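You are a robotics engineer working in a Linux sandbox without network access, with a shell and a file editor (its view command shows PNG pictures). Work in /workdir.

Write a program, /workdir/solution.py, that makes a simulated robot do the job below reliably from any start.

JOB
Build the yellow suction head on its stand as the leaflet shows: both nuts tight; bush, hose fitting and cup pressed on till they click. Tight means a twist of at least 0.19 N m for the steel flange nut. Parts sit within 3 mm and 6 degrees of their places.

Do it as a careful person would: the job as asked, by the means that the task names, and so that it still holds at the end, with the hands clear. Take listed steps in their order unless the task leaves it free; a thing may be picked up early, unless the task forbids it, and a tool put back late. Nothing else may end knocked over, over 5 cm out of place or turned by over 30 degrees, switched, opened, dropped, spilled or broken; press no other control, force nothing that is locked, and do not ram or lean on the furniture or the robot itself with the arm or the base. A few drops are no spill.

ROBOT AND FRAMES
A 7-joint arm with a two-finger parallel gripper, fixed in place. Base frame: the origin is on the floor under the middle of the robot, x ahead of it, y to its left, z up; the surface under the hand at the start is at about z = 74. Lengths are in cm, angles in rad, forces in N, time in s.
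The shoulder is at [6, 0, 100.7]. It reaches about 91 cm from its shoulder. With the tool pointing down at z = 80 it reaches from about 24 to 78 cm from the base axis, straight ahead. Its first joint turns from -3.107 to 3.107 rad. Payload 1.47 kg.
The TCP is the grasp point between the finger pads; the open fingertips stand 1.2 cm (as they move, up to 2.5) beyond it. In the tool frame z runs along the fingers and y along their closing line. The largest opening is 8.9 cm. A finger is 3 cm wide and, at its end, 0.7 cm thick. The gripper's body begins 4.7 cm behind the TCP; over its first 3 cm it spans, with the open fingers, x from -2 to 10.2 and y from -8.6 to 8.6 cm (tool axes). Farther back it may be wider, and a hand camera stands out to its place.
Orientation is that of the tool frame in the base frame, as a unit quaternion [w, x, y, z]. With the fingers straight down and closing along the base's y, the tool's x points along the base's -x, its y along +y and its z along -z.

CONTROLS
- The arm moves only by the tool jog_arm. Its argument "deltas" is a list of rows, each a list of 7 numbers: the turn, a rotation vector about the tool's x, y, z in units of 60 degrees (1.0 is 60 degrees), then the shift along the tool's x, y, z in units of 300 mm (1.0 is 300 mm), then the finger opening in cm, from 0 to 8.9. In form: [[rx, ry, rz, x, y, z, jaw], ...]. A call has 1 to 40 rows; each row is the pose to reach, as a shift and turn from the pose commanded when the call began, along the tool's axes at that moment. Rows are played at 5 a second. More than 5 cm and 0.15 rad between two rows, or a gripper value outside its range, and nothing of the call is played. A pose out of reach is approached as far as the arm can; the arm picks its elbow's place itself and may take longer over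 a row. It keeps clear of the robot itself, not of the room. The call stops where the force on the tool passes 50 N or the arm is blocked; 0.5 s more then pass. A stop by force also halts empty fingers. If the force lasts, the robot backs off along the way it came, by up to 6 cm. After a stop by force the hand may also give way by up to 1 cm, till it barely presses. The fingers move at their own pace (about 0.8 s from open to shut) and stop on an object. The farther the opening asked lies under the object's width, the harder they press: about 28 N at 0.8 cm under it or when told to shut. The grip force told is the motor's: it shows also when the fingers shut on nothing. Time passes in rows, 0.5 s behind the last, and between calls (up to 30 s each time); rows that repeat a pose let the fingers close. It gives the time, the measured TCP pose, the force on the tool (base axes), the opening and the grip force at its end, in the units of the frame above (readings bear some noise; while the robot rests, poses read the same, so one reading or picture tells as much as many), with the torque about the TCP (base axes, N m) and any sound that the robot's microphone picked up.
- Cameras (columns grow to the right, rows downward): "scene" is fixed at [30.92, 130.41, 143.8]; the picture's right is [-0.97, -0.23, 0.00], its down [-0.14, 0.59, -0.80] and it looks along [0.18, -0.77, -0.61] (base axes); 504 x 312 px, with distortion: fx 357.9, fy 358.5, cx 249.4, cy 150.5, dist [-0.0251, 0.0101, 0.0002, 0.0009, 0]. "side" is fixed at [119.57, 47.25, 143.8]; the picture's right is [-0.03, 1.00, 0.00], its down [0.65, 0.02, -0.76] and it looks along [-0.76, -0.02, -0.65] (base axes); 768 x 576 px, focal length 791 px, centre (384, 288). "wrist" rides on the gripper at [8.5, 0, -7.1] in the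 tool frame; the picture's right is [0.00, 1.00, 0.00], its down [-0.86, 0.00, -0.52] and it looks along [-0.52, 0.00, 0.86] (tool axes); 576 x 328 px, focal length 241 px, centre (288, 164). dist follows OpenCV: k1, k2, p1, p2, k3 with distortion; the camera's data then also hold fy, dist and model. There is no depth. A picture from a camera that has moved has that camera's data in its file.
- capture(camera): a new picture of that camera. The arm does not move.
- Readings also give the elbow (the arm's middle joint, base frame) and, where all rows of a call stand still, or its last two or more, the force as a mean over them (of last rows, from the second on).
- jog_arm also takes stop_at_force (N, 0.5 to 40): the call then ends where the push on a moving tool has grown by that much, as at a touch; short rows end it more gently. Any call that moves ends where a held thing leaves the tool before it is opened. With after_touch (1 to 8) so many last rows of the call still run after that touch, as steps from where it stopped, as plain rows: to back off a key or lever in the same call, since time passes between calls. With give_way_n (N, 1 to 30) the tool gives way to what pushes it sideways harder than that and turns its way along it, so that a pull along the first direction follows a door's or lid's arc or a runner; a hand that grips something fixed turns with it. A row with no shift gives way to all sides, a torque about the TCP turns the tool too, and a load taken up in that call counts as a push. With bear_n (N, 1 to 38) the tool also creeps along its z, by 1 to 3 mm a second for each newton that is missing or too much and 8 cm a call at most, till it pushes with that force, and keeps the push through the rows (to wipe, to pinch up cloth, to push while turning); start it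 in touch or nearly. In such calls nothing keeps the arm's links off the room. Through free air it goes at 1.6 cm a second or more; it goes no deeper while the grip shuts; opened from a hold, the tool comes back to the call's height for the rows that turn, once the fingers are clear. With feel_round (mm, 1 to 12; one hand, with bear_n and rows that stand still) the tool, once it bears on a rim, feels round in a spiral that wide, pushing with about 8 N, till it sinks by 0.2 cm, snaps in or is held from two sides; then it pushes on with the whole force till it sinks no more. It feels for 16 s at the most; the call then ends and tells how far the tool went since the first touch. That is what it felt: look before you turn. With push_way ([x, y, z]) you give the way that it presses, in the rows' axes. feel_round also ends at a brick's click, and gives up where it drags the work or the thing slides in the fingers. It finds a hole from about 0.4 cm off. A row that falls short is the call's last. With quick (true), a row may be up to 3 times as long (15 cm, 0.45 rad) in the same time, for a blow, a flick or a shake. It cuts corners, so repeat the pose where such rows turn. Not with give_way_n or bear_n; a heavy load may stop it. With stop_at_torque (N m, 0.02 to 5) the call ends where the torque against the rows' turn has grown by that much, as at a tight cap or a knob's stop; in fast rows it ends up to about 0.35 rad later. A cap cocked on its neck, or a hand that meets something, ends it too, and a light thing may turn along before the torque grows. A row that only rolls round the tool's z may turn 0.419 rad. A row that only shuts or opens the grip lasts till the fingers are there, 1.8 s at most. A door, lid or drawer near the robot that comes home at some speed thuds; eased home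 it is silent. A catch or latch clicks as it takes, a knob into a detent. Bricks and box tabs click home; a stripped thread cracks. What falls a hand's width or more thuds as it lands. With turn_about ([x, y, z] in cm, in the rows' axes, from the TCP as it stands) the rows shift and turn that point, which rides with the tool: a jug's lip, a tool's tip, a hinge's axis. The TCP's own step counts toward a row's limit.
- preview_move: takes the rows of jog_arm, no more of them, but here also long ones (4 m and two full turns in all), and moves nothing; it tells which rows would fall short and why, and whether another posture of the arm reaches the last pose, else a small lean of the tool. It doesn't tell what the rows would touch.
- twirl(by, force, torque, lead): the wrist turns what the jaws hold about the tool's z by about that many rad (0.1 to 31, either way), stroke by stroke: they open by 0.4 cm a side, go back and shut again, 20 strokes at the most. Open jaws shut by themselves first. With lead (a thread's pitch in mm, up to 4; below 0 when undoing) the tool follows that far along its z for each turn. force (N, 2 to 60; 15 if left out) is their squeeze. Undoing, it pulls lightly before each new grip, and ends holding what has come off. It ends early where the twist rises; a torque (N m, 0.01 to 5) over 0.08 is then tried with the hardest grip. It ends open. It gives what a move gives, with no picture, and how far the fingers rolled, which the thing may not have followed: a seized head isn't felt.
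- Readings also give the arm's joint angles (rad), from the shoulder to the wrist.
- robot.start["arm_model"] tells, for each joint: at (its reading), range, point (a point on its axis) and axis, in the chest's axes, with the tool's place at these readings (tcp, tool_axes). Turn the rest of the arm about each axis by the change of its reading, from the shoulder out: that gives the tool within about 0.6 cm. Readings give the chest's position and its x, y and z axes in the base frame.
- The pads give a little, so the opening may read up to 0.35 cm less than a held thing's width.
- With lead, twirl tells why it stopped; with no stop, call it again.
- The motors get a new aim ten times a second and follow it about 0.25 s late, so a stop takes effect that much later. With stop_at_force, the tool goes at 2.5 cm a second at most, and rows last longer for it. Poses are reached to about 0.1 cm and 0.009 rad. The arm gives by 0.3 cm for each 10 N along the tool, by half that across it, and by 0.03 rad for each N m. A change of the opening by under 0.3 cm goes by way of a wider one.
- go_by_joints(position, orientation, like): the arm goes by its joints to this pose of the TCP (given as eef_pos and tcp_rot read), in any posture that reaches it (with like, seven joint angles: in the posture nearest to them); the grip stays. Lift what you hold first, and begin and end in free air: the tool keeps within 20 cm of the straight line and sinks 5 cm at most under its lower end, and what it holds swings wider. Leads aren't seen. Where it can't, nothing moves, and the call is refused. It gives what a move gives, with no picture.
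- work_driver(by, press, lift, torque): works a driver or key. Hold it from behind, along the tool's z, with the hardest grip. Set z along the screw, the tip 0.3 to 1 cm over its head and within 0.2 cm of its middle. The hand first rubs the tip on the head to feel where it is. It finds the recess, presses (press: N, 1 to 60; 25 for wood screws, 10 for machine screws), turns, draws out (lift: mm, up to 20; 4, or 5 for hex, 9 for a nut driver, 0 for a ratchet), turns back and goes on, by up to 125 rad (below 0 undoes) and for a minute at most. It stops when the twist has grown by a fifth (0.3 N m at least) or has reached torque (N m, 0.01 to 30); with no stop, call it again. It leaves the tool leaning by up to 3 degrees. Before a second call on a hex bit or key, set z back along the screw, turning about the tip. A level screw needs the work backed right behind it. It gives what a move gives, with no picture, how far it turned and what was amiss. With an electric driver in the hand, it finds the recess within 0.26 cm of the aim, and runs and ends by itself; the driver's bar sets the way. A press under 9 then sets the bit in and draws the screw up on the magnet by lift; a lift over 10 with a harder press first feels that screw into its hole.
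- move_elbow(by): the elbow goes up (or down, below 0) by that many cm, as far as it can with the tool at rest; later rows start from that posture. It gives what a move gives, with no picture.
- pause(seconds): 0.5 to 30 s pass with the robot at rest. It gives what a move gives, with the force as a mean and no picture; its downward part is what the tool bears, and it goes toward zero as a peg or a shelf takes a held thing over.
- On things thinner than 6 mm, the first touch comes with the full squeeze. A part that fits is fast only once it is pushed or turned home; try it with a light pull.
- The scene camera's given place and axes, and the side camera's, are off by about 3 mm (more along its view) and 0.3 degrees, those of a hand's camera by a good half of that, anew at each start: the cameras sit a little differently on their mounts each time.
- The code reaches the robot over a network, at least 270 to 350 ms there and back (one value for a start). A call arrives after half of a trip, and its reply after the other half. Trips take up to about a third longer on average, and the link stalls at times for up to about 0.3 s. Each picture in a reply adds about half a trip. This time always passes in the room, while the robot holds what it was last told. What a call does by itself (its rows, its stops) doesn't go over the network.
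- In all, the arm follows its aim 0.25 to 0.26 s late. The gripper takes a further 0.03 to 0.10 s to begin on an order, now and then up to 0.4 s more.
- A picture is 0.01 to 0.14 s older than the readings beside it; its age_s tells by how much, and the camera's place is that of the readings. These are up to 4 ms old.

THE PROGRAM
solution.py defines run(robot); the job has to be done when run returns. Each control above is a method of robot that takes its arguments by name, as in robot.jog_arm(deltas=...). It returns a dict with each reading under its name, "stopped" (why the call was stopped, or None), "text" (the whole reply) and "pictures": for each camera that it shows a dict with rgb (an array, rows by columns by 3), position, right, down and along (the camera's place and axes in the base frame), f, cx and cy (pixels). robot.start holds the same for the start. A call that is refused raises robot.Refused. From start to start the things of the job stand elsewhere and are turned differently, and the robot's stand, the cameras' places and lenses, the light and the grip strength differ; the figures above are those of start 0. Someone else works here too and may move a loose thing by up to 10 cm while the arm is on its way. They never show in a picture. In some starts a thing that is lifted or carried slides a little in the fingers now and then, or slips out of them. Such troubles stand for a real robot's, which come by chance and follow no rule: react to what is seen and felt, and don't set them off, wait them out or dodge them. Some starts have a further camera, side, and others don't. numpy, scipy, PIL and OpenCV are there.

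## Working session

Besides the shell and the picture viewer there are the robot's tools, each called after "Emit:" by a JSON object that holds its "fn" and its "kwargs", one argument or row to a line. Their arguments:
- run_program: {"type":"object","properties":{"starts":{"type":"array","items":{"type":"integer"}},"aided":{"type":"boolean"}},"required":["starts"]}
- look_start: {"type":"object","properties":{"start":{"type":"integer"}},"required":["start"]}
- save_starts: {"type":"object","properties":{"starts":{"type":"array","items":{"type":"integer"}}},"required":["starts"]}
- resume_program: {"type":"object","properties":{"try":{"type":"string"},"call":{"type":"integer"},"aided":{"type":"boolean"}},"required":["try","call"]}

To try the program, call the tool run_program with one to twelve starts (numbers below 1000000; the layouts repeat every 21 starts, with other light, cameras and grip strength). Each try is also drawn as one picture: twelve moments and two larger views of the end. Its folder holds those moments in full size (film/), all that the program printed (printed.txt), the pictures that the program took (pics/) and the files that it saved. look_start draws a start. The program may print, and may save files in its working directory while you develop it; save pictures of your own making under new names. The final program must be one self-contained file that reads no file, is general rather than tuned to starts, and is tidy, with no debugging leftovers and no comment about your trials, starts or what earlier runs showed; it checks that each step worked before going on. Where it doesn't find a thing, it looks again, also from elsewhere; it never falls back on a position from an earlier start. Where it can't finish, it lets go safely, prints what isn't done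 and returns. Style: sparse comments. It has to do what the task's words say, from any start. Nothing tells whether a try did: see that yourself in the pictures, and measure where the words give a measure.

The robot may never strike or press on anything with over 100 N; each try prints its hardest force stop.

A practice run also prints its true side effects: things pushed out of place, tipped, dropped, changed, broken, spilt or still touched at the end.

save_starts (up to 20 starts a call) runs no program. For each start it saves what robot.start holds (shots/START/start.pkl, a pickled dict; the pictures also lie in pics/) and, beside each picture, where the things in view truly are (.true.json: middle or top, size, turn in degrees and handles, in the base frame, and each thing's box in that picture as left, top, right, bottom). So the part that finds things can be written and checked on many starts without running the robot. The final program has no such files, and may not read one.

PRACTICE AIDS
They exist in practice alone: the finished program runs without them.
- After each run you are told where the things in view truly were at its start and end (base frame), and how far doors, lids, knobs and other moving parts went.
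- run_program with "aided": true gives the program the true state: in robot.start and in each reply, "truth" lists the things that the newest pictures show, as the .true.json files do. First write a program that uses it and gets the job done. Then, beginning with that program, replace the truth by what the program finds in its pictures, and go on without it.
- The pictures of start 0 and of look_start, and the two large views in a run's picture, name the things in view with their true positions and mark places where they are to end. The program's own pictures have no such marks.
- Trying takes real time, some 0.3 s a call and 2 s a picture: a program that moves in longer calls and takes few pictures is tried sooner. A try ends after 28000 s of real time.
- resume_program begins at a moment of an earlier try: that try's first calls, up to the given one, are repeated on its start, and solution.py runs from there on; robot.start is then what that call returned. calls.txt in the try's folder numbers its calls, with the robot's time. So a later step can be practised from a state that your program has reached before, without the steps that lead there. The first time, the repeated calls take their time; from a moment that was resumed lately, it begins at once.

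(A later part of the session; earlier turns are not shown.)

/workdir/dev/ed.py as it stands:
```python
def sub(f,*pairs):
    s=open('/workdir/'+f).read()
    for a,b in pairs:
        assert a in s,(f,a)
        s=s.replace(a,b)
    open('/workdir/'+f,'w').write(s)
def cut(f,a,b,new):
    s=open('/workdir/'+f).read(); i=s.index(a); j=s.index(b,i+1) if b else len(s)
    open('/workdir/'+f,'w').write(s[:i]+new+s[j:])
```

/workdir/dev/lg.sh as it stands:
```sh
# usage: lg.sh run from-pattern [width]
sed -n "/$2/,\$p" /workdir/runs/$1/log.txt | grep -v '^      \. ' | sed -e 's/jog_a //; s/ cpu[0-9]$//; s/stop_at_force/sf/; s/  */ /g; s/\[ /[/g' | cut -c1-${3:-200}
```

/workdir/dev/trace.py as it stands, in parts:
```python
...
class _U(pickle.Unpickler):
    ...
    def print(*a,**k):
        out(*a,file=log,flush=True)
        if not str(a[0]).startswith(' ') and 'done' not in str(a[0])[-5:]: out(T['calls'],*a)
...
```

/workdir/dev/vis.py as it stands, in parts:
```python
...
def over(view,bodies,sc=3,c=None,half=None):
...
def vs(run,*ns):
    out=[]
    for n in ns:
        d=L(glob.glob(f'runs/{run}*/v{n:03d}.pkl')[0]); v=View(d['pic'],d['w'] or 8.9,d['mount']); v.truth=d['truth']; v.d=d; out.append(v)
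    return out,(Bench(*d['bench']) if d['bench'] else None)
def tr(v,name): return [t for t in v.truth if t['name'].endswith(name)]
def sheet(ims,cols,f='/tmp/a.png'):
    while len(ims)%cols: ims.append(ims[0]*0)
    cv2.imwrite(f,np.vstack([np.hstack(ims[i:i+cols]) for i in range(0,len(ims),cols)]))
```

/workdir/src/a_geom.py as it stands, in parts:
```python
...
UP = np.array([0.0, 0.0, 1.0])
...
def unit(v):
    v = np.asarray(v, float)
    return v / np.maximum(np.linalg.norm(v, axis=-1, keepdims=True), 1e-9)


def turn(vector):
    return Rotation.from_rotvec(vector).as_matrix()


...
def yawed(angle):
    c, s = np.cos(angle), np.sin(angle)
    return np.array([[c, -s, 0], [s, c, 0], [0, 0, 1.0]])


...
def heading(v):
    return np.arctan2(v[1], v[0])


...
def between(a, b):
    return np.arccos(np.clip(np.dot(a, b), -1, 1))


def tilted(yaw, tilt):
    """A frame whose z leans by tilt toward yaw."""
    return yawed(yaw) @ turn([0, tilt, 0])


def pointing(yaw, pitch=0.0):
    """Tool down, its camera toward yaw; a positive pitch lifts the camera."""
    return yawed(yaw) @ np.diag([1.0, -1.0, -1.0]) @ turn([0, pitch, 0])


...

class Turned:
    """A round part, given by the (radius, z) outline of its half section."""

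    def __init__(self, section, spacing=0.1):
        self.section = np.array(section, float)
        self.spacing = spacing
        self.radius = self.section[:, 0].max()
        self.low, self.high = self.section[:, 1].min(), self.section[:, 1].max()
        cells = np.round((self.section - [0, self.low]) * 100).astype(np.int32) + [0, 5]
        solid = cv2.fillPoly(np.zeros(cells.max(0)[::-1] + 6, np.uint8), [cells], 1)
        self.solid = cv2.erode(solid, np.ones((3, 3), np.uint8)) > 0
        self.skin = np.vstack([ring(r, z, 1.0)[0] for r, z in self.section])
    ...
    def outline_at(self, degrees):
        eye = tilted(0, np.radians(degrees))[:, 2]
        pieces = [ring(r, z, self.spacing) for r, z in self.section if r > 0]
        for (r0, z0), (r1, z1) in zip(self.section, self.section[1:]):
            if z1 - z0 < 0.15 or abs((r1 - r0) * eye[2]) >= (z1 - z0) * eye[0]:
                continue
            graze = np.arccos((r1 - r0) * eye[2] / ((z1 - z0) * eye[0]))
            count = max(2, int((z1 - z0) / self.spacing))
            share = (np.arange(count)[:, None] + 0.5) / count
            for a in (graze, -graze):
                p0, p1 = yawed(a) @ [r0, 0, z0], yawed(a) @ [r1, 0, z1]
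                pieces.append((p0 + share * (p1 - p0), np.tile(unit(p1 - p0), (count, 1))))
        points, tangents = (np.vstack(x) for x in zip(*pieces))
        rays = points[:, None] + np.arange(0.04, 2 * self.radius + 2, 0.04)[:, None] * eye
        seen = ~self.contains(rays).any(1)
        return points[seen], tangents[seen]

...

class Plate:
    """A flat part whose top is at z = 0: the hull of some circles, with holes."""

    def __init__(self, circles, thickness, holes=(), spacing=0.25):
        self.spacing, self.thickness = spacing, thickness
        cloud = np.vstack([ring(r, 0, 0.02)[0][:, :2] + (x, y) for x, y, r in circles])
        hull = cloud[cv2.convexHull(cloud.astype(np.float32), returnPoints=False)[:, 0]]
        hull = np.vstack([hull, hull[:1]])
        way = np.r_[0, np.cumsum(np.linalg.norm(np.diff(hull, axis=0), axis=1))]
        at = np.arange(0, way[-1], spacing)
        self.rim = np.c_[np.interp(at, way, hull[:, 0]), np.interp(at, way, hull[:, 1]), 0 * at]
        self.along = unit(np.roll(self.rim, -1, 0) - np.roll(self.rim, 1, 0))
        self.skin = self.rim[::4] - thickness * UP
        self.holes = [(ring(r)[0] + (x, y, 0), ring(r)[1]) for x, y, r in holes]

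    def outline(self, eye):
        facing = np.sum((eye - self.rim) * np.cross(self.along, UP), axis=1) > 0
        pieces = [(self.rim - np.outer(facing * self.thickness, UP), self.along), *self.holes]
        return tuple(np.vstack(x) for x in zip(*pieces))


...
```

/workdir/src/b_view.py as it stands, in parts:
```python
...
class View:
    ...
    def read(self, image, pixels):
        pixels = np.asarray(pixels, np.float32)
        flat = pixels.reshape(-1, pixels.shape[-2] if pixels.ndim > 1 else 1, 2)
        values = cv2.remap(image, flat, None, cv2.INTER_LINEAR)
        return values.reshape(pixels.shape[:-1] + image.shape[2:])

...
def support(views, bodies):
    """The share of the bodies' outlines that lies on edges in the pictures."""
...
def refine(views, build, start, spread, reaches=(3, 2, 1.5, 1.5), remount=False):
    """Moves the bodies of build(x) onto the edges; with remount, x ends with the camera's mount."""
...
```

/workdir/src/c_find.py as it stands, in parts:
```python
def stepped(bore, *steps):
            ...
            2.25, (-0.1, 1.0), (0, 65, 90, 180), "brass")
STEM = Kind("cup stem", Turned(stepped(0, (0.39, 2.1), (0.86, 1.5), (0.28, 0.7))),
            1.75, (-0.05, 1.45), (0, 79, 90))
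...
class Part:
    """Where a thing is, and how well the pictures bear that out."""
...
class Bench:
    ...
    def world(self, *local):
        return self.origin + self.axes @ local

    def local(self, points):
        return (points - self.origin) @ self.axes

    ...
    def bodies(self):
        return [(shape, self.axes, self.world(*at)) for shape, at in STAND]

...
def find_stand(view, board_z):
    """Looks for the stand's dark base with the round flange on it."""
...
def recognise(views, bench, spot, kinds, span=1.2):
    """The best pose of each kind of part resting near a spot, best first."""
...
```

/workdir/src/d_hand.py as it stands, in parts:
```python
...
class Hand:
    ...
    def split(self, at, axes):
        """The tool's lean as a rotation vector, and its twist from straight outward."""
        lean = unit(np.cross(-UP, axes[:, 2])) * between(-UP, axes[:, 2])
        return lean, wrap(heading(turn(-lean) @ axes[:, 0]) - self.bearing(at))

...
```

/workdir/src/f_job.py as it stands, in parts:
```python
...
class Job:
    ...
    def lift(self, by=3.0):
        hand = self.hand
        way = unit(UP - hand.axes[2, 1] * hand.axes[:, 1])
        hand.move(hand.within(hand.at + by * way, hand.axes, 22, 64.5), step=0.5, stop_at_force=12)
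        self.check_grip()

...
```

```bash
cd /workdir && sed -n '/flange nut: done/,$p' runs/017_start8/log.txt | sed -e 's/jog_a //; s/ cpu[0-9]$//; s/stop_at_force/sf/; s/  */ /g; s/\[ /[/g' | grep -v '^ \. ' | cut -c1-190
```

```text
flange nut: done
 rec [(' nut', 0.48, 49), (' cup', 0.17, 81), ('stem', 0.14, 93)]
 [152 601s] inspect < nut [0.87 8.68 0.2 ] t49 m0.47 e[-0.04 -0.07 -0.12] tt49> -> [< nut [0.88 8.69 0.25] t52 m0.49 e[-0.04 -0.08 -0.08] tt49> [v39 v40 v41]]
 [152 601s] transfer <plan rho53 o[-1.1 0. 2.03] take lean1 tw-15 4.0 put lean53 tw104 4.0 end[-0. 2.5 8.05] t0>
 [161 618s] take w2.38 o[-1.05 -0. 2. ] q[0.95 0.84 0.13 1.3 -0.12 1. 0.33]
 [163 625s] fit_held v43 < nut [-0.03 2.47 10.37] t0 m0.47 e[0.03 -0.03 0.14] tt3> d[0.26 0. -0.2 ] a0.2 m0 0.39
 [170] {'sf': 3} at[0.86 2.97 10.49] F[-1. 0.3 0.5] w2.38 row 4: touch 
 [171] {'bear_n': 6, 'feel_round': 4} at[0.92 3.19 10.09] F[-0.04 -0.08 5.3 ] w2.38 went: [0.21, 0.12, -0.44] | row 4: it sank and bears again, or is held from two sides 
 [174 645s] fit_held v44 < nut [0.1 2.6 10.34] t9 m0.44 e[0.11 -0.04 0.41] tt1> d[0.23 0. -0.22] a8.9 m0 0.33
 [177] {'sf': 4} at[1.01 3.12 10.38] F[-0.1 0.3 0.4] w2.38 row 1: touch 
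 [178] {'sf': 4} at[1.01 3.12 10.38] F[-0.6 -0.8 0.7] w2.38 row 1: touch 
 [179] {'sf': 3} at[1.02 3.12 10.38] F[-0.9 0.8 0.7] w2.38 row 4: touch 
 [180] {'bear_n': 6, 'feel_round': 4} at[1.23 3.36 9.89] F[0.02 -0.64 5.33] w2.38 went: [0.31, 0.03, -0.49] | row 4: it sank and bears again, or is held from two sides 
 [183 664s] fit_held v45 < nut [0.04 2.64 10.2 ] t1 m0.42 e[0.2 -0.07 0.67] tt1> d[0.2 -0. -0.11] a0.7 m0 0.31
 [186] {'sf': 4} at[1.04 3.15 10.31] F[-0.1 -0.3 1.7] w2.38 row 2: touch 
 [187] {'sf': 4} at[1.06 3.14 10.31] F[0.9 0. 0.4] w2.38 row 1: touch 
 [188] {'sf': 3} at[1.05 3.15 10.31] F[-0.5 1.2 0.3] w2.38 row 3: touch 
 [189] {'bear_n': 6, 'feel_round': 4} at[1.22 3.4 9.87] F[-0.06 -0.46 5.33] w2.38 went: [0.28, 0.04, -0.42] | row 4: it sank and bears again, or is held from two sides 
 [192 681s] fit_held v46 < nut [-0.11 2.35 10.05] t0 m0.40 e[0.19 -0.06 0.62] tt1> d[-0. -0. 0.] a0.1 m0 0.39
 [194] {'sf': 4} at[0.92 2.96 10.29] F[-1.1 -1.2 0.2] w2.38 row 1: touch 
 [195] {'sf': 4} at[0.93 2.96 10.3 ] F[0.3 0.2 -0.2] w2.38 row 2: touch 
 [196] {'sf': 4} at[0.92 2.96 10.3 ] F[-0.5 -0.9 0.3] w2.38 row 1: touch 
 [197] {'sf': 3} at[0.92 2.97 10.3 ] F[0.2 0.7 -0.3] w2.38 row 3: touch 
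 [198] {'bear_n': 6, 'feel_round': 4} at[1.26 3.37 9.85] F[-0.17 -0.1 5.38] w2.38 went: [0.5, 0.03, -0.45] | row 4: it sank and bears again, or is held from two sides 
 [201 704s] fit_held v47 < nut [-0.15 2.55 10.01] t1 m0.40 e[0.2 0.01 0.59] tt1> d[0. -0. 0.] a0.5 m0 0.40
 [203] {'sf': 4} at[0.93 3.14 10.3 ] F[-0.5 -0.4 0.2] w2.38 row 2: touch 
 [204] {'sf': 4} at[0.92 3.16 10.29] F[-0.5 0.8 0.6] w2.38 row 2: touch 
 [205] {'sf': 4} at[0.92 3.15 10.29] F[-0.2 -0.4 0.7] w2.38 row 1: touch 
 [206] {'sf': 3} at[0.94 3.08 10.28] F[0.2 -0.3 1.2] w2.38 row 4: touch 
 [207] {'bear_n': 6, 'feel_round': 4} at[1.23 3.35 9.84] F[0.17 -0.17 5.18] w2.35 went: [0.39, -0.03, -0.44] | row 4: it sank and bears again, or is held from two sides 
 [210 723s] fit_held v48 < nut [-0.02 2.49 10.05] t0 m0.39 e[0.14 -0.03 0.62] tt0> d[0.02 -0. -0.01] a0.1 m0 0.38
 [212] {'sf': 4} at[1.06 2.93 10.25] F[0. -0.1 0.6] w2.43 row 2: touch 
 [213] {'sf': 4} at[1.08 2.98 10.26] F[-0.5 -0.8 0.8] w2.43 row 2: touch 
 [214] {'sf': 4} at[1.07 2.97 10.25] F[-0.2 0.1 1.2] w2.43 row 1: touch 
 [215] {'sf': 3} at[1.08 2.98 10.25] F[-0.7 0.1 1.6] w2.43 row 3: touch 
 [216] {'bear_n': 6, 'feel_round': 4} at[1.25 3.39 9.79] F[-0.32 -0.17 5.44] w2.35 went: [0.4, 0.16, -0.46] | row 4: it sank and bears again, or is held from two sides 
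 [217] {'sf': 12} at[1.25 3.46 9.89] F[2. 0.9 -5.5] w2.35 row 3: touch 
the flange nut didn't go on
 [218] {'sf': 12} at[1.12 3.57 13.31] F[0.4 0.7 0.3] w0.99 row 6: the held thing left the tool 
the flange nut has left the fingers
 [225 763s] on_seat v51 < nut [0.25 2.98 8.08] t2 m0.56 e[-0.08 -0.07 -0.15] tt0> NONE o[32.03 50.79 74.67] arm < arm [0.14 0.44 6.77] t1 m0.56 e[-0.11 -0.09 -0.15] tt0>
 rec [(' cup', 0.44, 0), (' nut', 0.25, 6), ('bush', 0.14, 3)]
 [231 778s] inspect < nut [12.39 11.73 -0.03] t176 m0.39> -> [< cup [12.23 11.88 0.3 ] t0 m0.44 e[-0.12 -0.04 -0.13] tt0> [v52 v53 v54]]
 rec [(' nut', 0.13, 90), (' cup', 0.1, 79), ('stem', 0.1, 89)]
 [237 799s] inspect < nut [-17.53 -12.13 0.25] t57 m0.30> -> [[v55 v56 v57]]
 rec [(' nut', 0.15, 54), (' cup', 0.14, 73), ('stem', 0.11, 86)]
 [243 813s] inspect < nut [12.29 -5.45 1.14] t83 m0.26> -> [[v58 v59 v60]]
 rec [(' cup', 0.17, 76), ('stem', 0.14, 92), (' nut', 0.13, 52)]
 [249 830s] inspect < nut [3.08 -10.75 0.99] t58 m0.25> -> [[v61 v62 v63]]
looking for the flange nut
 [269 873s] take_stock <disc [0.02 0.05 5.81] t0 m0.00 e[-0.52 -0.39 -0.12] tt0> < arm [0.14 0.44 6.77] t1 m0.56 e[-0.11 -0.09 -0.15] tt0> < nut [0.02 -2.51 7.5 ] t2 m0.00 e[-0.43 -0.4 -0.13
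 [276] move_ {'by': 15} at[-16.41 -10.74 10.21] F[-0.4 0.4 -0.6] w3.98 out of reach, approached as far as the arm can: row 1 [0.937, 0.464, 0.578, 1.864, -0.337, 0.899, -2.103]
 rec [(' nut', 0.17, 54), (' cup', 0.16, 76), ('stem', 0.12, 91)]
 [276 925s] inspect < nut [-16.13 -9.24 1.04] t42 m0.32> -> [[v74 v75 v76]]
 rec [(' nut', 0.54, 1), (' cup', 0.19, 178), ('stem', 0.12, 76)]
 [282 941s] inspect < nut [0.05 -1.95 7.53] t1 m0.55 e[-0.02 -0.02 -0.09] tt0> -> [< nut [0.06 -1.96 7.47] t0 m0.55 e[-0.01 -0.03 -0.16] tt0> [v77 v78 v79]]
 [282 941s] transfer 
 [282 941s] transfer 
 [282 941s] transfer 
no way to take the flange nut
 [289 967s] on_seat v82 < nut [0.18 2.89 7.98] t7 m0.41 e[-0.18 -0.09 -0.25] tt0> off[0.18 0.39 0.48] o[32.05 50.79 74.67] arm < arm [0.13 0.09 6.76] t1 m0.29 e[-0.24 -0.23 -0.17] tt0>
 [294] twirl {'by': 18, 'force': 20, 'torque': 0.3, 'lead': 1.0} at[0.2 3.11 10.23] F[0.12 0.11 -0.04] w3.51 fingers rolled: 17.994 
 [295] twirl {'by': 18, 'force': 20, 'torque': 0.3, 'lead': 1.0} at[0.23 3.04 9.98] F[0.08 0.15 -0.21] w3.51 fingers rolled: 17.994 
 [296] twirl {'by': 18, 'force': 20, 'torque': 0.3, 'lead': 1.0} at[0.26 3.03 9.96] F[0.09 -0.29 -0.2 ] w3.51 fingers rolled: 2.88 | stopped: the twist at the wrist rose to the torque asked 
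 [304 1151s] on_seat v85 < nut [0.19 2.85 7.45] t9 m0.42 e[-0.23 -0.13 -0.18] tt0> off[0.19 0.35 -0.05] o[32.02 50.79 74.67] arm < arm [0.1 0.18 6.86] t1 m0.33 e[-0.25 -0.17 -0.08] tt0>
the flange nut isn't home
 [311 1166s] on_seat v88 < nut [0.18 2.91 7.45] t6 m0.47 e[-0.18 -0.06 -0.18] tt0> off[0.18 0.41 -0.05] o[32.04 50.81 74.67] arm < arm [0.1 0.21 6.84] t1 m0.33 e[-0.23 -0.15 -0.1 ] tt0>
 [319] twirl {'by': 18, 'force': 20, 'torque': 0.3, 'lead': 1.0} at[0.24 2.93 9.86] F[0. 0.19 -0.12] w3.62 fingers rolled: 0.192 | stopped: the twist at the wrist rose to the torque asked fo
 [327 1214s] on_seat v91 < nut [0.17 2.94 7.46] t5 m0.51 e[-0.15 -0.04 -0.17] tt0> off[0.17 0.44 -0.04] o[32.05 50.81 74.67] arm < arm [0.12 0.33 6.72] t1 m0.44 e[-0.15 -0.12 -0.17] tt0>
the flange nut isn't home
```

```bash
cd /workdir && f(){ sed -e 's/jog_a //; s/ cpu[0-9]$//; s/stop_at_force/sf/; s/  */ /g; s/\[ /[/g' | grep -v '^ \. '; }; grep -h "twirl" runs/017_start4/log.txt runs/017_start13/log.txt | sed 's/.*rolled/rolled/' | cut -c1-30 | tr '\n' ';'; echo; sed -n '/guide bush: done/,$p' runs/017_start4/log.txt | f | cut -c1-180; echo ======; grep -v twirl runs/017_start13/log.txt | f | grep -v "^ rec\|inspect" | cut -c1-170
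```

```text
rolled: 17.994 ;rolled: 16.581 ;rolled: 4.294 | stopped: the t;rolled: 17.994 ;rolled: 16.581 ;rolled: 3.997 | stopped: the t;rolled: 3.403 | stopped: the t;rolled: 17.994 ;rolled: 17.994 ;rolled: 2.862 | stopped: the t;rolled: 17.994 ;rolled: 17.994 ;rolled: 2.758 | stopped: the t;rolled: 0.192 | stopped: the t;
guide bush: done
 rec [('stem', 0.2, 91), (' cup', 0.16, 84)]
 [294 1022s] inspect <stem [18.77 11.07 -0.01] t90 m0.34 e[-0.05 0.01 -0.08] tt90> -> [[v69 v70 v71]]
 rec [(' cup', 0.52, 1), ('stem', 0.11, 1)]
 [300 1039s] inspect <stem [8.58 -8.57 2.09] t2 m0.18> -> [< cup [8.77 -8.96 1.1 ] t0 m0.52 e[0.04 0.15 -0.07] tt0> [v72 v73 v74]]
looking for the cup stem
 [320 1075s] take_stock <disc [0.07 0.03 5.81] t0 m0.00 e[0.01 0.06 -0.06] tt0> < arm [0.03 0.09 6.82] t0 m0.42 e[0.02 0.08 -0.07] tt0> < nut [0.02 -2.48 7.49] t1 m0.00 e[-0. 0.11 
 rec [('stem', 0.25, 84), (' cup', 0.18, 74)]
 [326 1102s] inspect <stem [18.69 11.18 -0.08] t82 m0.29 e[-0.03 0.15 -0.15] tt90> -> [[v85 v86 v87]]
looking for the cup stem
 [346 1140s] take_stock <disc [0.07 0.03 5.81] t0 m0.00 e[0.01 0.06 -0.06] tt0> < arm [0.03 0.09 6.82] t0 m0.42 e[0.02 0.08 -0.07] tt0> < nut [0.02 -2.48 7.49] t1 m0.00 e[-0. 0.11 
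 [353] move_ {'by': 15} at[18.65 11.15 6.53] F[0.4 -0.1 0.8] w4.01 out of reach, approached as far as the arm can: row 1 [0.536, 0.85, 0.361, 1.286, -0.325, 1.07, -1.005]
 rec [('stem', 0.31, 89), (' cup', 0.15, 81)]
 [353 1170s] inspect <stem [18.7 11.18 -0.05] t82 m0.32 e[-0.02 0.14 -0.12] tt90> -> [<stem [18.75 11.05 0.06] t90 m0.34 e[-0.07 0.01 -0.01] tt90> [v98 v99 v100]]
 [353 1170s] transfer <plan rho90 o[-1.6 0. 1.88] take lean0 tw40 3.4 put lean90 tw25 3.4 end[11.53 -0.03 7.95] t0>
 [362 1186s] take w1.78 o[-1.6 -0. 1.79] q[0.6 0.89 0.28 1.25 -0.25 1.03 -0.57]
 [364 1191s] fit_held v102 <stem [11.57 0.01 11.8 ] t1 m0.28 e[-0.05 -0.06 0.13] tt0> d[0.06 -0. 0.01] a0.8 m0 0.24
 [372] {'sf': 3} at[12.48 -1.67 11.39] F[0.5 -0.6 -0.2] w1.78 row 8: touch 
 [373] {'bear_n': 6, 'feel_round': 4} at[12.59 -1.64 9.56] F[-0.11 -1.09 4.04] w1.78 went: [0.08, -0.08, -0.05] | row 4: it sank and bears again, or is held from two sides 
 [381 1236s] on_seat v105 <stem [11.69 -0. 7.87] t4 m0.39 e[0.12 0.07 -0.1 ] tt0> off[0.15 0.02 -0.08] o[32.03 51.01 74.73] arm < arm [0.04 0.08 6.87] t1 m0.44 e[0.02 0.1 -0.02] tt
cup stem: done
 rec [(' cup', 0.49, 2)]
 [387 1250s] inspect < cup [8.73 -8.95 1.03] t3 m0.50 e[0.01 0.11 -0.14] tt0> -> [< cup [8.74 -8.95 1.1 ] t0 m0.47 e[0.02 0.1 -0.07] tt0> [v106 v107 v108]]
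 [387 1250s] transfer <plan rho0 o[0. 0. 2.77] take lean0 tw34 4.1 put lean0 tw-6 4.1 end[11.54 -0.02 10.5 ] t0>
 [395 1264s] take w2.42 o[0.01 -0. 2.77] q[0.3 0.28 0.68 2.25 -0.27 0.7 -0.39]
 [397 1268s] fit_held v110 < cup [11.36 0.05 12.8 ] t3 m0.46 e[0.13 0.14 0.13] tt0> d[0.02 -0.05 -0.24] a3.2 m0 0.12
 [405] {'sf': 3} at[11.33 0.06 13.2 ] F[0.1 1.2 0.8] w2.42 heard: snap, pop | row 12: touch 
 [406] {'sf': 5} at[11.37 -0.02 13.19] F[-0.7 0.7 0.9] w2.42 row 4: touch 
 [414 1301s] on_seat v113 < cup [11.53 -0.08 10.39] t3 m0.47 e[-0.05 0.11 -0.07] tt0> off[-0.01 -0.06 -0.11] o[32.03 51. 74.73] arm < arm [0.04 0.08 6.82] t0 m0.39 e[0.02 0.09 -0.0
 [420] {'sf': 4} at[11.52 -0.03 14.01] F[-0.2 -0.2 0.5] w0.0 heard: snap | row 11: touch 
 [427 1332s] on_seat v116 < cup [11.48 -0.04 10.43] t2 m0.43 e[-0.05 0.18 -0.04] tt0> off[-0.04 -0.02 -0.07] o[32.03 51. 74.73] arm < arm [0.02 0.1 6.83] t0 m0.39 e[0.01 0.1 -0.06]
suction cup: done
======
 [48 115s] take_stock <disc [23.29 -7.18 0.84] t0 m0.75 e[-0.04 0.05 -0.12] tt0> < arm [-12.01 -7.2 1.79] t0 m0.71 e[-0.08 0.02 -0.17] tt0> <ting [15.11 -10.31 1.49] t0 m
 [50] {'sf': 2} at[10.43 0.01 3.8 ] F[-0.8 0.6 -0.7] w0.0 row 17: touch 
 [51] {'bear_n': 3} at[10.43 0.02 3.8 ] F[-0.88 -1.22 2.63] w0.0 
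 [52 159s] touch_base [0. 0. -0.14]
 [58 176s] transfer <plan rho0 o[0. 0. 1.38] take lean0 tw16 8.0 put lean0 tw-17 8.0 end[0. 0. 5.8] t0>
 [67 197s] take w6.83 o[0.01 -0. 1.38] q[1.15 0.46 -0.5 2.01 0.32 0.74 -0.5 ]
 [69 201s] fit_held v27 <disc [-0.03 0.12 10.23] t0 m0.53 e[0.04 -0.01 -0.13] tt0> d[0.01 0. -0.09] a0.1 m0 0.37
 [76] {'sf': 3} at[-0.03 0.02 7.18] F[-0.1 -0.2 0.3] w6.83 row 34: touch 
 [84 237s] on_seat v30 <disc [-0.06 0.04 5.84] t0 m0.55 e[-0.06 0.04 -0.13] tt0> off[-0.06 0.04 0.04] o[35.55 54.47 74.63] arm 
flange disc: done
 [90 254s] transfer <plan rho18 o[1.05 0. 0.93] take lean18 tw-22 8.6 put lean18 tw-100 8.6 end[0. 0. 6.8] t0>
 [99 275s] take w7.42 o[1.09 -0. 0.89] q[1.66 0.49 -0.33 2.03 0.03 0.36 0.44]
 [100] {} at[-10.49 -7.53 12.79] F[-0.2 -0.5 0.3] w6.07 row 7: the held thing left the tool 
the suction arm has left the fingers
 [107 294s] on_seat v37 < arm [0. -0.01 7.7 ] t3 m0.14> NONE o[35.58 54.49 74.64] arm 
looking for the suction arm
 [127 330s] take_stock <disc [-0.06 0.04 5.84] t0 m0.00 e[-0.04 0.06 -0.13] tt0> < arm [-12.1 -7.24 1.8 ] t0 m0.71 e[-0.06 0. -0.15] tt0> <ting [15.09 -10.32 1.48] t0 m0.
 [133 378s] transfer <plan rho18 o[1.05 0. 0.78] take lean18 tw-21 8.6 put lean18 tw-100 8.6 end[0. 0. 6.8] t0>
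 [139 395s] take w7.42 o[1.03 -0. 0.79] q[1.57 0.48 -0.25 2.04 -0.04 0.34 0.45]
 [141 401s] fit_held v52 < arm [-0.01 0.03 10.29] t1 m0.63 e[0.02 -0. -0.03] tt1> d[0. 0. -0.04] a0.4 m0 0.63
 [149] {'sf': 3} at[-1.21 -0.11 7.28] F[-0.8 -0.2 0.2] w7.42 row 26: touch 
 [157 434s] on_seat v55 < arm [0.08 0. 7.11] t5 m0.67 e[-0.09 0.05 -0.16] tt5> off[0.08 0. 0.31] o[35.58 54.48 74.64] arm 
suction arm: done
 [163 449s] transfer <plan rho0 o[0. 0. 2.12] take lean0 tw1 4.0 put lean0 tw13 4.0 end[-0. -2.5 8.05] t0>
 [171 468s] take w2.33 o[-0.01 -0. 2.1 ] q[1.15 0.44 -0.12 1.96 0.08 0.75 -0.07]
 [173 470s] fit_held v60 < nut [-0.08 -2.55 9.99] t3 m0.70 e[0.02 -0.07 -0.18] tt0> d[-0.01 0. -0.07] a2.1 m0 0.57
 [180] {'sf': 3} at[0.06 -2.49 10.1 ] F[0.3 -0.9 -0.9] w2.33 row 9: touch 
 [188 498s] on_seat v63 < nut [0.01 -2.52 8.14] t2 m0.55 e[-0.01 0. -0.12] tt0> off[0.01 -0.02 0.64] o[35.56 54.49 74.64] arm < arm [0.08 0. 7.12] t5 m0.64 e[-0.11 0.06 -
 [202 684s] on_seat v66 < nut [-0.01 -2.52 7.55] t2 m0.55 e[-0.03 0.04 -0.12] tt0> off[-0.01 -0.02 0.05] o[35.55 54.51 74.64] arm < arm [0.02 0.05 6.79] t0 m0.64 e[-0.02 
flange nut: done
 [208 698s] transfer <plan rho0 o[0. 0. 2.12] take lean0 tw5 4.0 put lean0 tw-1 4.0 end[-0. 2.5 8.05] t0>
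 [217 718s] take w2.41 o[0.06 -0. 2.09] q[0.91 0.41 0.33 2.02 -0.19 0.73 0.04]
 [219 721s] fit_held v71 < nut [-0.01 2.46 10.15] t0 m0.52 e[-0.02 0.06 -0.12] tt1> d[-0. 0. -0.07] a0.5 m0 0.44
 [226] {'sf': 3} at[0.06 2.42 10.14] F[-1.1 -1.2 -0.5] w2.41 row 7: touch 
 [234 752s] on_seat v74 < nut [-0.06 2.5 8.13] t2 m0.58 e[-0.01 0.08 -0.14] tt0> off[-0.06 -0. 0.63] o[35.57 54.48 74.64] arm < arm [-0.02 0.04 6.83] t1 m0.58 e[-0.03 0.0
 [248 936s] on_seat v77 < nut [-0.06 2.47 7.57] t2 m0.54 e[-0.02 0.04 -0.1 ] tt0> off[-0.06 -0.03 0.07] o[35.57 54.45 74.64] arm < arm [-0.05 0.04 6.8 ] t0 m0.60 e[-0.05 
flange nut: done
 [264 982s] transfer <plan rho0 o[0. 0. 2.43] take lean0 tw-3 3.2 put lean0 tw5 3.2 end[6.75 -0.03 7.35] t0>
 [273 1001s] take w1.55 o[0.03 0. 2.43] q[0.57 0.3 0.27 2.14 -0.13 0.72 0.15]
 [274] {} at[7.65 -1.39 12.15] F[0. 0.4 -0.1] w0.29 heard: thud | row 9: the held thing left the tool 
the hose fitting has left the fingers
 [281 1020s] on_seat v84 <ting [6.81 -0. 8.21] t1 m0.03> NONE o[35.51 54.48 74.64] arm < arm [-0.01 0.07 6.81] t0 m0.63 e[-0.06 0.08 -0.15] tt0>
looking for the hose fitting
 [302 1066s] take_stock <disc [-0.06 0.04 5.84] t0 m0.00 e[-0. 0.04 -0.12] tt0> < arm [-0.01 0.07 6.81] t0 m0.63 e[-0.06 0.08 -0.15] tt0> < nut [-0.01 -2.52 7.55] t2 m0.0
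 [308 1104s] transfer <plan rho0 o[0. 0. 2.53] take lean0 tw-5 3.2 put lean0 tw5 3.2 end[6.79 -0.01 7.35] t0>
 [317 1123s] take w1.51 o[-0.05 -0. 2.54] q[0.53 0.36 0.35 2.07 -0.18 0.74 0.2 ]
 [319 1126s] fit_held v99 <ting [6.8 0.04 9.85] t1 m0.55 e[-0.04 -0. -0.12] tt0> d[-0.01 0. -0.03] a1.1 m0 0.53
 [325] {'sf': 3} at[6.83 0.03 9.87] F[-0.3 -1.4 -0.4] w1.51 heard: snap | row 15: touch 
 [333 1156s] on_seat v102 <ting [6.76 -0.04 7.4 ] t0 m0.71 e[-0.08 0.06 -0.06] tt0> off[-0.01 -0. 0.05] o[35.55 54.45 74.64] arm < arm [-0.03 0.07 6.82] t0 m0.50 e[-0.03 
hose fitting: done
 [339 1171s] transfer 
 [339 1171s] transfer <plan rho90 o[-1.05 0. 1.88] take lean0 tw-12 3.9 put lean25 tw-65 3.9 end[-1. -9. 1.04] t65>
 [348 1191s] take w2.27 o[-1.09 -0. 2.09] q[0.84 1.11 0.27 0.84 -0.27 1.22 0.3 ]
 [349] {} at[5.63 10.02 4.97] F[-0.8 -0.5 -3.3] w0.93 row 2: the held thing left the tool 
the guide bush has left the fingers
 [356 1208s] on_seat v109 <bush [11.35 0.27 6.83] t14 m0.13> NONE o[35.56 54.45 74.64] arm < arm [-0.04 0.04 6.83] t1 m0.55 e[-0.04 0.05 -0.14] tt0>
looking for the guide bush
```

```bash
cd /workdir && grep "inspect.*ting" runs/017_start13/log.txt | sed 's/  */ /g' | cut -c1-200; cat > /tmp/t.py <<'E'
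exec(open('dev/vis.py').read()); exec(open('src/f_job.py').read())
last=None
for n in range(28,72):
    v=vs('017_start4',n)[0][0]; s=[(t['centre'],t['yaw']) for t in tr(v,'flange nut') if t['centre'][2]>80]
    if s!=last: print(n,s); last=s
ims=[]
for ns in ((69,70,71),(85,86,87)):
    views,b=vs('017_start4',*ns); r=recognise(views,b,b.world(18.75,11.05,0),[STEM]); 
    ims+=[over(v,[],4,r[0].origin,36) for v in views]+[over(v,[r[0].body],4,r[0].origin,36) for v in views]
sheet(ims,6)
views,_=vs('017_start13',1,12); cv2.imwrite('/tmp/b.png',np.hstack([over(v,find_stand(v,74.8).bodies() if find_stand(v,74.8) else [],1) for v in views]))
E
python3 /tmp/t.py
```

```text
 [264 982s] inspect <ting [ 15.08 -10.26 1.48] t0 m0.72 e[-0.03 0.03 -0.08] tt0> -> [<ting [ 15.07 -10.28 1.45] t0 m0.70 e[-0.05 0.03 -0.11] tt0> [v78 v79 v80]] cpu1
 [308 1104s] inspect <ting [13.45 -8.54 1.49] t0 m0.72 e[-0.1 0.03 -0.07] tt0> -> [<ting [13.47 -8.57 1.45] t0 m0.70 e[-0.1 -0.01 -0.11] tt0> [v95 v96 v97]] cpu1
28 []
32 [([30.2, 49.2, 85.0], -30.0)]
33 [([30.3, 49.1, 82.9], -30.0)]
36 [([30.3, 49.1, 82.3], -81.0)]
43 [([33.9, 52.6, 84.9], -26.0), ([30.3, 49.1, 82.3], -81.0)]
44 [([33.8, 52.7, 82.9], -26.0), ([30.3, 49.1, 82.3], -79.0)]
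47 [([33.8, 52.7, 82.3], -49.0), ([30.3, 49.1, 82.3], -78.0)]
```

View /tmp/a.png

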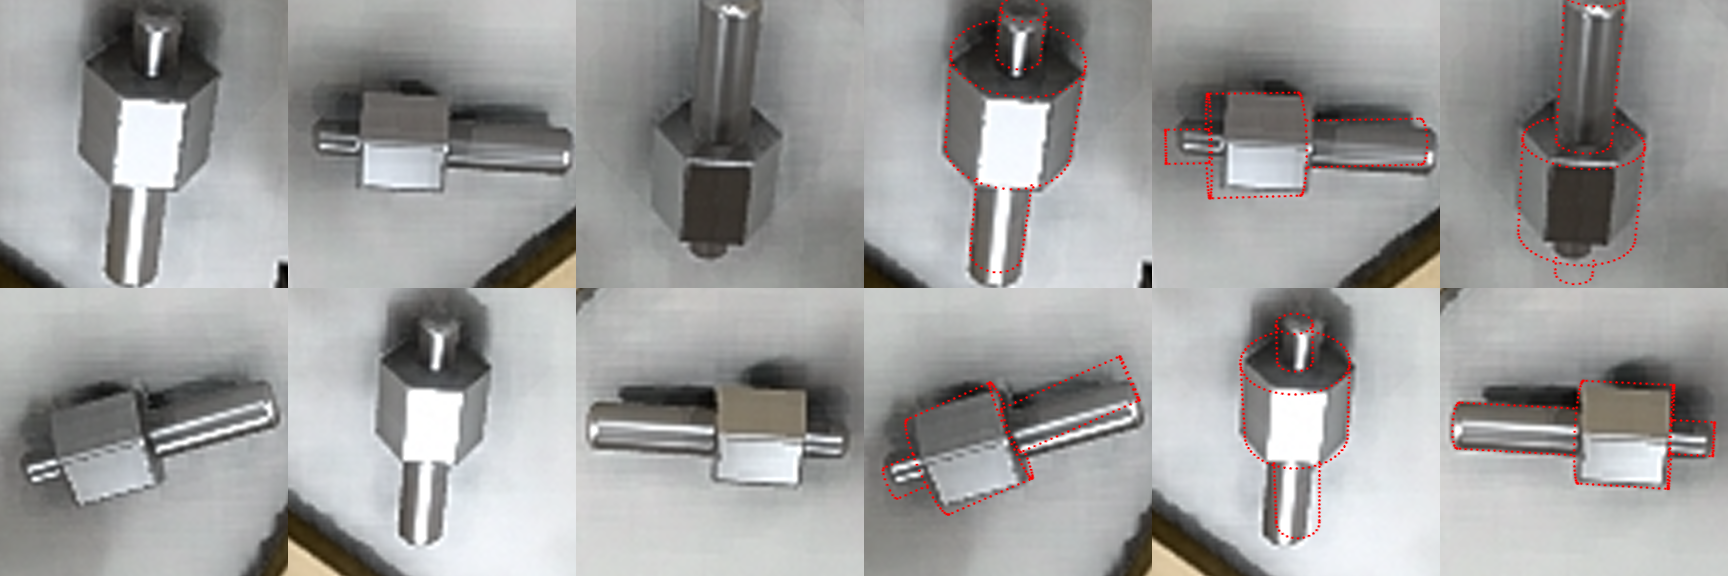

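View /tmp/b.png

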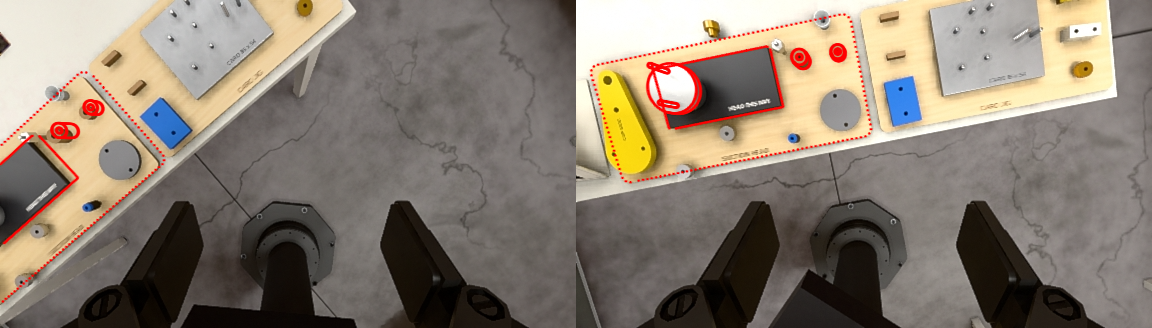

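```bash
cd /workdir
python3 - <<'E'
exec(open('dev/ed.py').read())
f='src/a_geom.py'
sub(f,('''    """A round part, given by the (radius, z) outline of its half section."""
''','''    """A round part, given by the (radius, z) outline of its half section."""
    spins = (0.0,)
'''),("""        points, tangents = (np.vstack(x) for x in zip(*pieces))
        rays =""","""        return self.unhidden(pieces, eye)

    def unhidden(self, pieces, eye):
        points, tangents = (np.vstack(x) for x in zip(*pieces))
        rays ="""),
("""            count = max(2, int((z1 - z0) / self.spacing))
            share = (np.arange(count)[:, None] + 0.5) / count
            for a in (graze, -graze):
                p0, p1 = yawed(a) @ [r0, 0, z0], yawed(a) @ [r1, 0, z1]
                pieces.append((p0 + share * (p1 - p0), np.tile(unit(p1 - p0), (count, 1))))
""","""            pieces += [segment(yawed(a) @ [r0, 0, z0], yawed(a) @ [r1, 0, z1], self.spacing)
                       for a in (graze, -graze)]
"""),
("class Turned:","""def segment(start, end, spacing=0.1):
    count = max(2, int(np.linalg.norm(end - start) / spacing))
    share = (np.arange(count)[:, None] + 0.5) / count
    return start + share * (end - start), np.tile(unit(end - start), (count, 1))


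class Turned:"""),
("class Plate:",'''class Hexed(Turned):
    """A round part whose widest stretch is a hexagon, its flats facing along x."""
    spins = np.radians([0, 15, 30, 45])

    def outline(self, eye):
        eye, pieces = unit(eye), []
        low, high = self.section[self.section[:, 0] == self.radius, 1]
        facing = [np.cos(k * np.pi / 3 - heading(eye)) > 0 for k in range(6)]
        corners = [yawed((k - 0.5) * np.pi / 3) @ [1.155 * self.radius, 0, 0] for k in range(7)]
        for k in range(6):
            if facing[k] or facing[k - 1]:
                pieces.append(segment(corners[k] + low * UP, corners[k] + high * UP))
            pieces += [segment(corners[k] + z * UP, corners[k + 1] + z * UP)
                       for z, end in ((low, -1), (high, 1)) if facing[k] or end * eye[2] > 0]
        points, tangents = super().outline(eye)
        slim = np.hypot(points[:, 0], points[:, 1]) < self.radius - 0.05
        flats = self.unhidden(pieces, eye)
        return np.vstack([points[slim], flats[0]]), np.vstack([tangents[slim], flats[1]])


class Plate:'''),
('''    """A flat part whose top is at z = 0: the hull of some circles, with holes."""
''','''    """A flat part whose top is at z = 0: the hull of some circles, with holes."""
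    spins = (0.0,)
'''),
("def pointing(",'''def swing(start, end):
    """The least turn that takes one direction to another."""
    return unit(np.cross(start, end)) * between(start, end)


def pointing('''))
sub('src/d_hand.py',("lean = unit(np.cross(-UP, axes[:, 2])) * between(-UP, axes[:, 2])","lean = swing(-UP, axes[:, 2])"))
sub('src/c_find.py',("Turned(stepped(0, (0.39, 2.1), (0.86, 1.5), (0.28, 0.7)))","Hexed(stepped(0, (0.39, 2.1), (0.78, 1.5), (0.28, 0.7)))"))
E
cat > /tmp/t.py <<'E'
exec(open('dev/vis.py').read())
sets=[('017_start4',(69,70,71),(18.75,11.05,0),90),('017_start4',(85,86,87),(18.75,11.05,0),90),('017_start4',(98,99,100),(18.75,11.05,0),90),('016_start12',(102,103,104),(4.67,-7.55,2.15),0),('016_start20',(76,77,78),(-4.12,12.17,1.35),0)]
def fitp(views,shape,p,reaches=(3,2,1.5,1.5)):
    build=lambda x:[(shape,p.axes@turn(x[3:]),p.origin+x[:3])]
    b=build(refine(views,build,np.zeros(6),[.3,.3,.15,.1,.1,.15],reaches))[0]; return Part(STEM,*b[1:],support(views,[b]))
D=[]
for run,ns,at,t in sets:
    views,b=vs(run,*ns); g=[Part(STEM,tilted(np.radians(y),np.radians(t)),b.world(*at)) for y in (range(0,360,10) if t else (0,15,30,45))]
    p=max((fitp(views,STEM.shape,q,(5,3,2,1.5,1.5)) for q in g),key=lambda p:p.merit); D.append((views,p)); print(b.local(p.origin),np.degrees(p.tilt),p.merit,np.degrees(heading(p.axis)))
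def mk(v): 
    r1,r2,r3,z0,z1,z2,z3=v; return Hexed([(0,z0),(r1,z0),(r1,z1),(r2,z1),(r2,z2),(r3,z2),(r3,z3),(0,z3)])
v=np.array([.39,.78,.28,-2.15,-.05,1.45,2.15]); sc=lambda v:(lambda s:np.mean([fitp(vw,s,p,(1.5,)).merit for vw,p in D]))(mk(v)); best=sc(v)
for d in (.04,.02):
  for k in range(7):
    for sg in (1,-1):
        while True:
            w=v.copy(); w[k]+=sg*d; s=sc(w)
            if s>best+.001: v,best=w,s
            else: break
print(v,best)
sheet([over(vw[k],[p.body],3,p.origin,40) for k in (0,1) for vw,p in D],5)
E
time python3 /tmp/t.py
```

```text
[18.724 11.108 -0.009] 91.34385518398825 0.4286027649147177 84.39494794170612
[18.728 11.105 -0.078] 89.18619152711022 0.3962862914727608 85.35088510067163
[18.735 11.078 -0.01 ] 89.90163323866653 0.41500636257309453 84.34135337476371
[ 4.659 -7.537  2.103] 0.1895034515875132 0.4769551709560849 -105.55727232303119
[-4.096 12.176  1.3  ] 0.613562589983014 0.5681277979174912 -25.612079550962697
[ 0.39  0.78  0.28 -2.05  0.01  1.37  2.15] 0.5024307009722164
real	0m7.283s
user	0m6.679s
sys	0m0.850s
```

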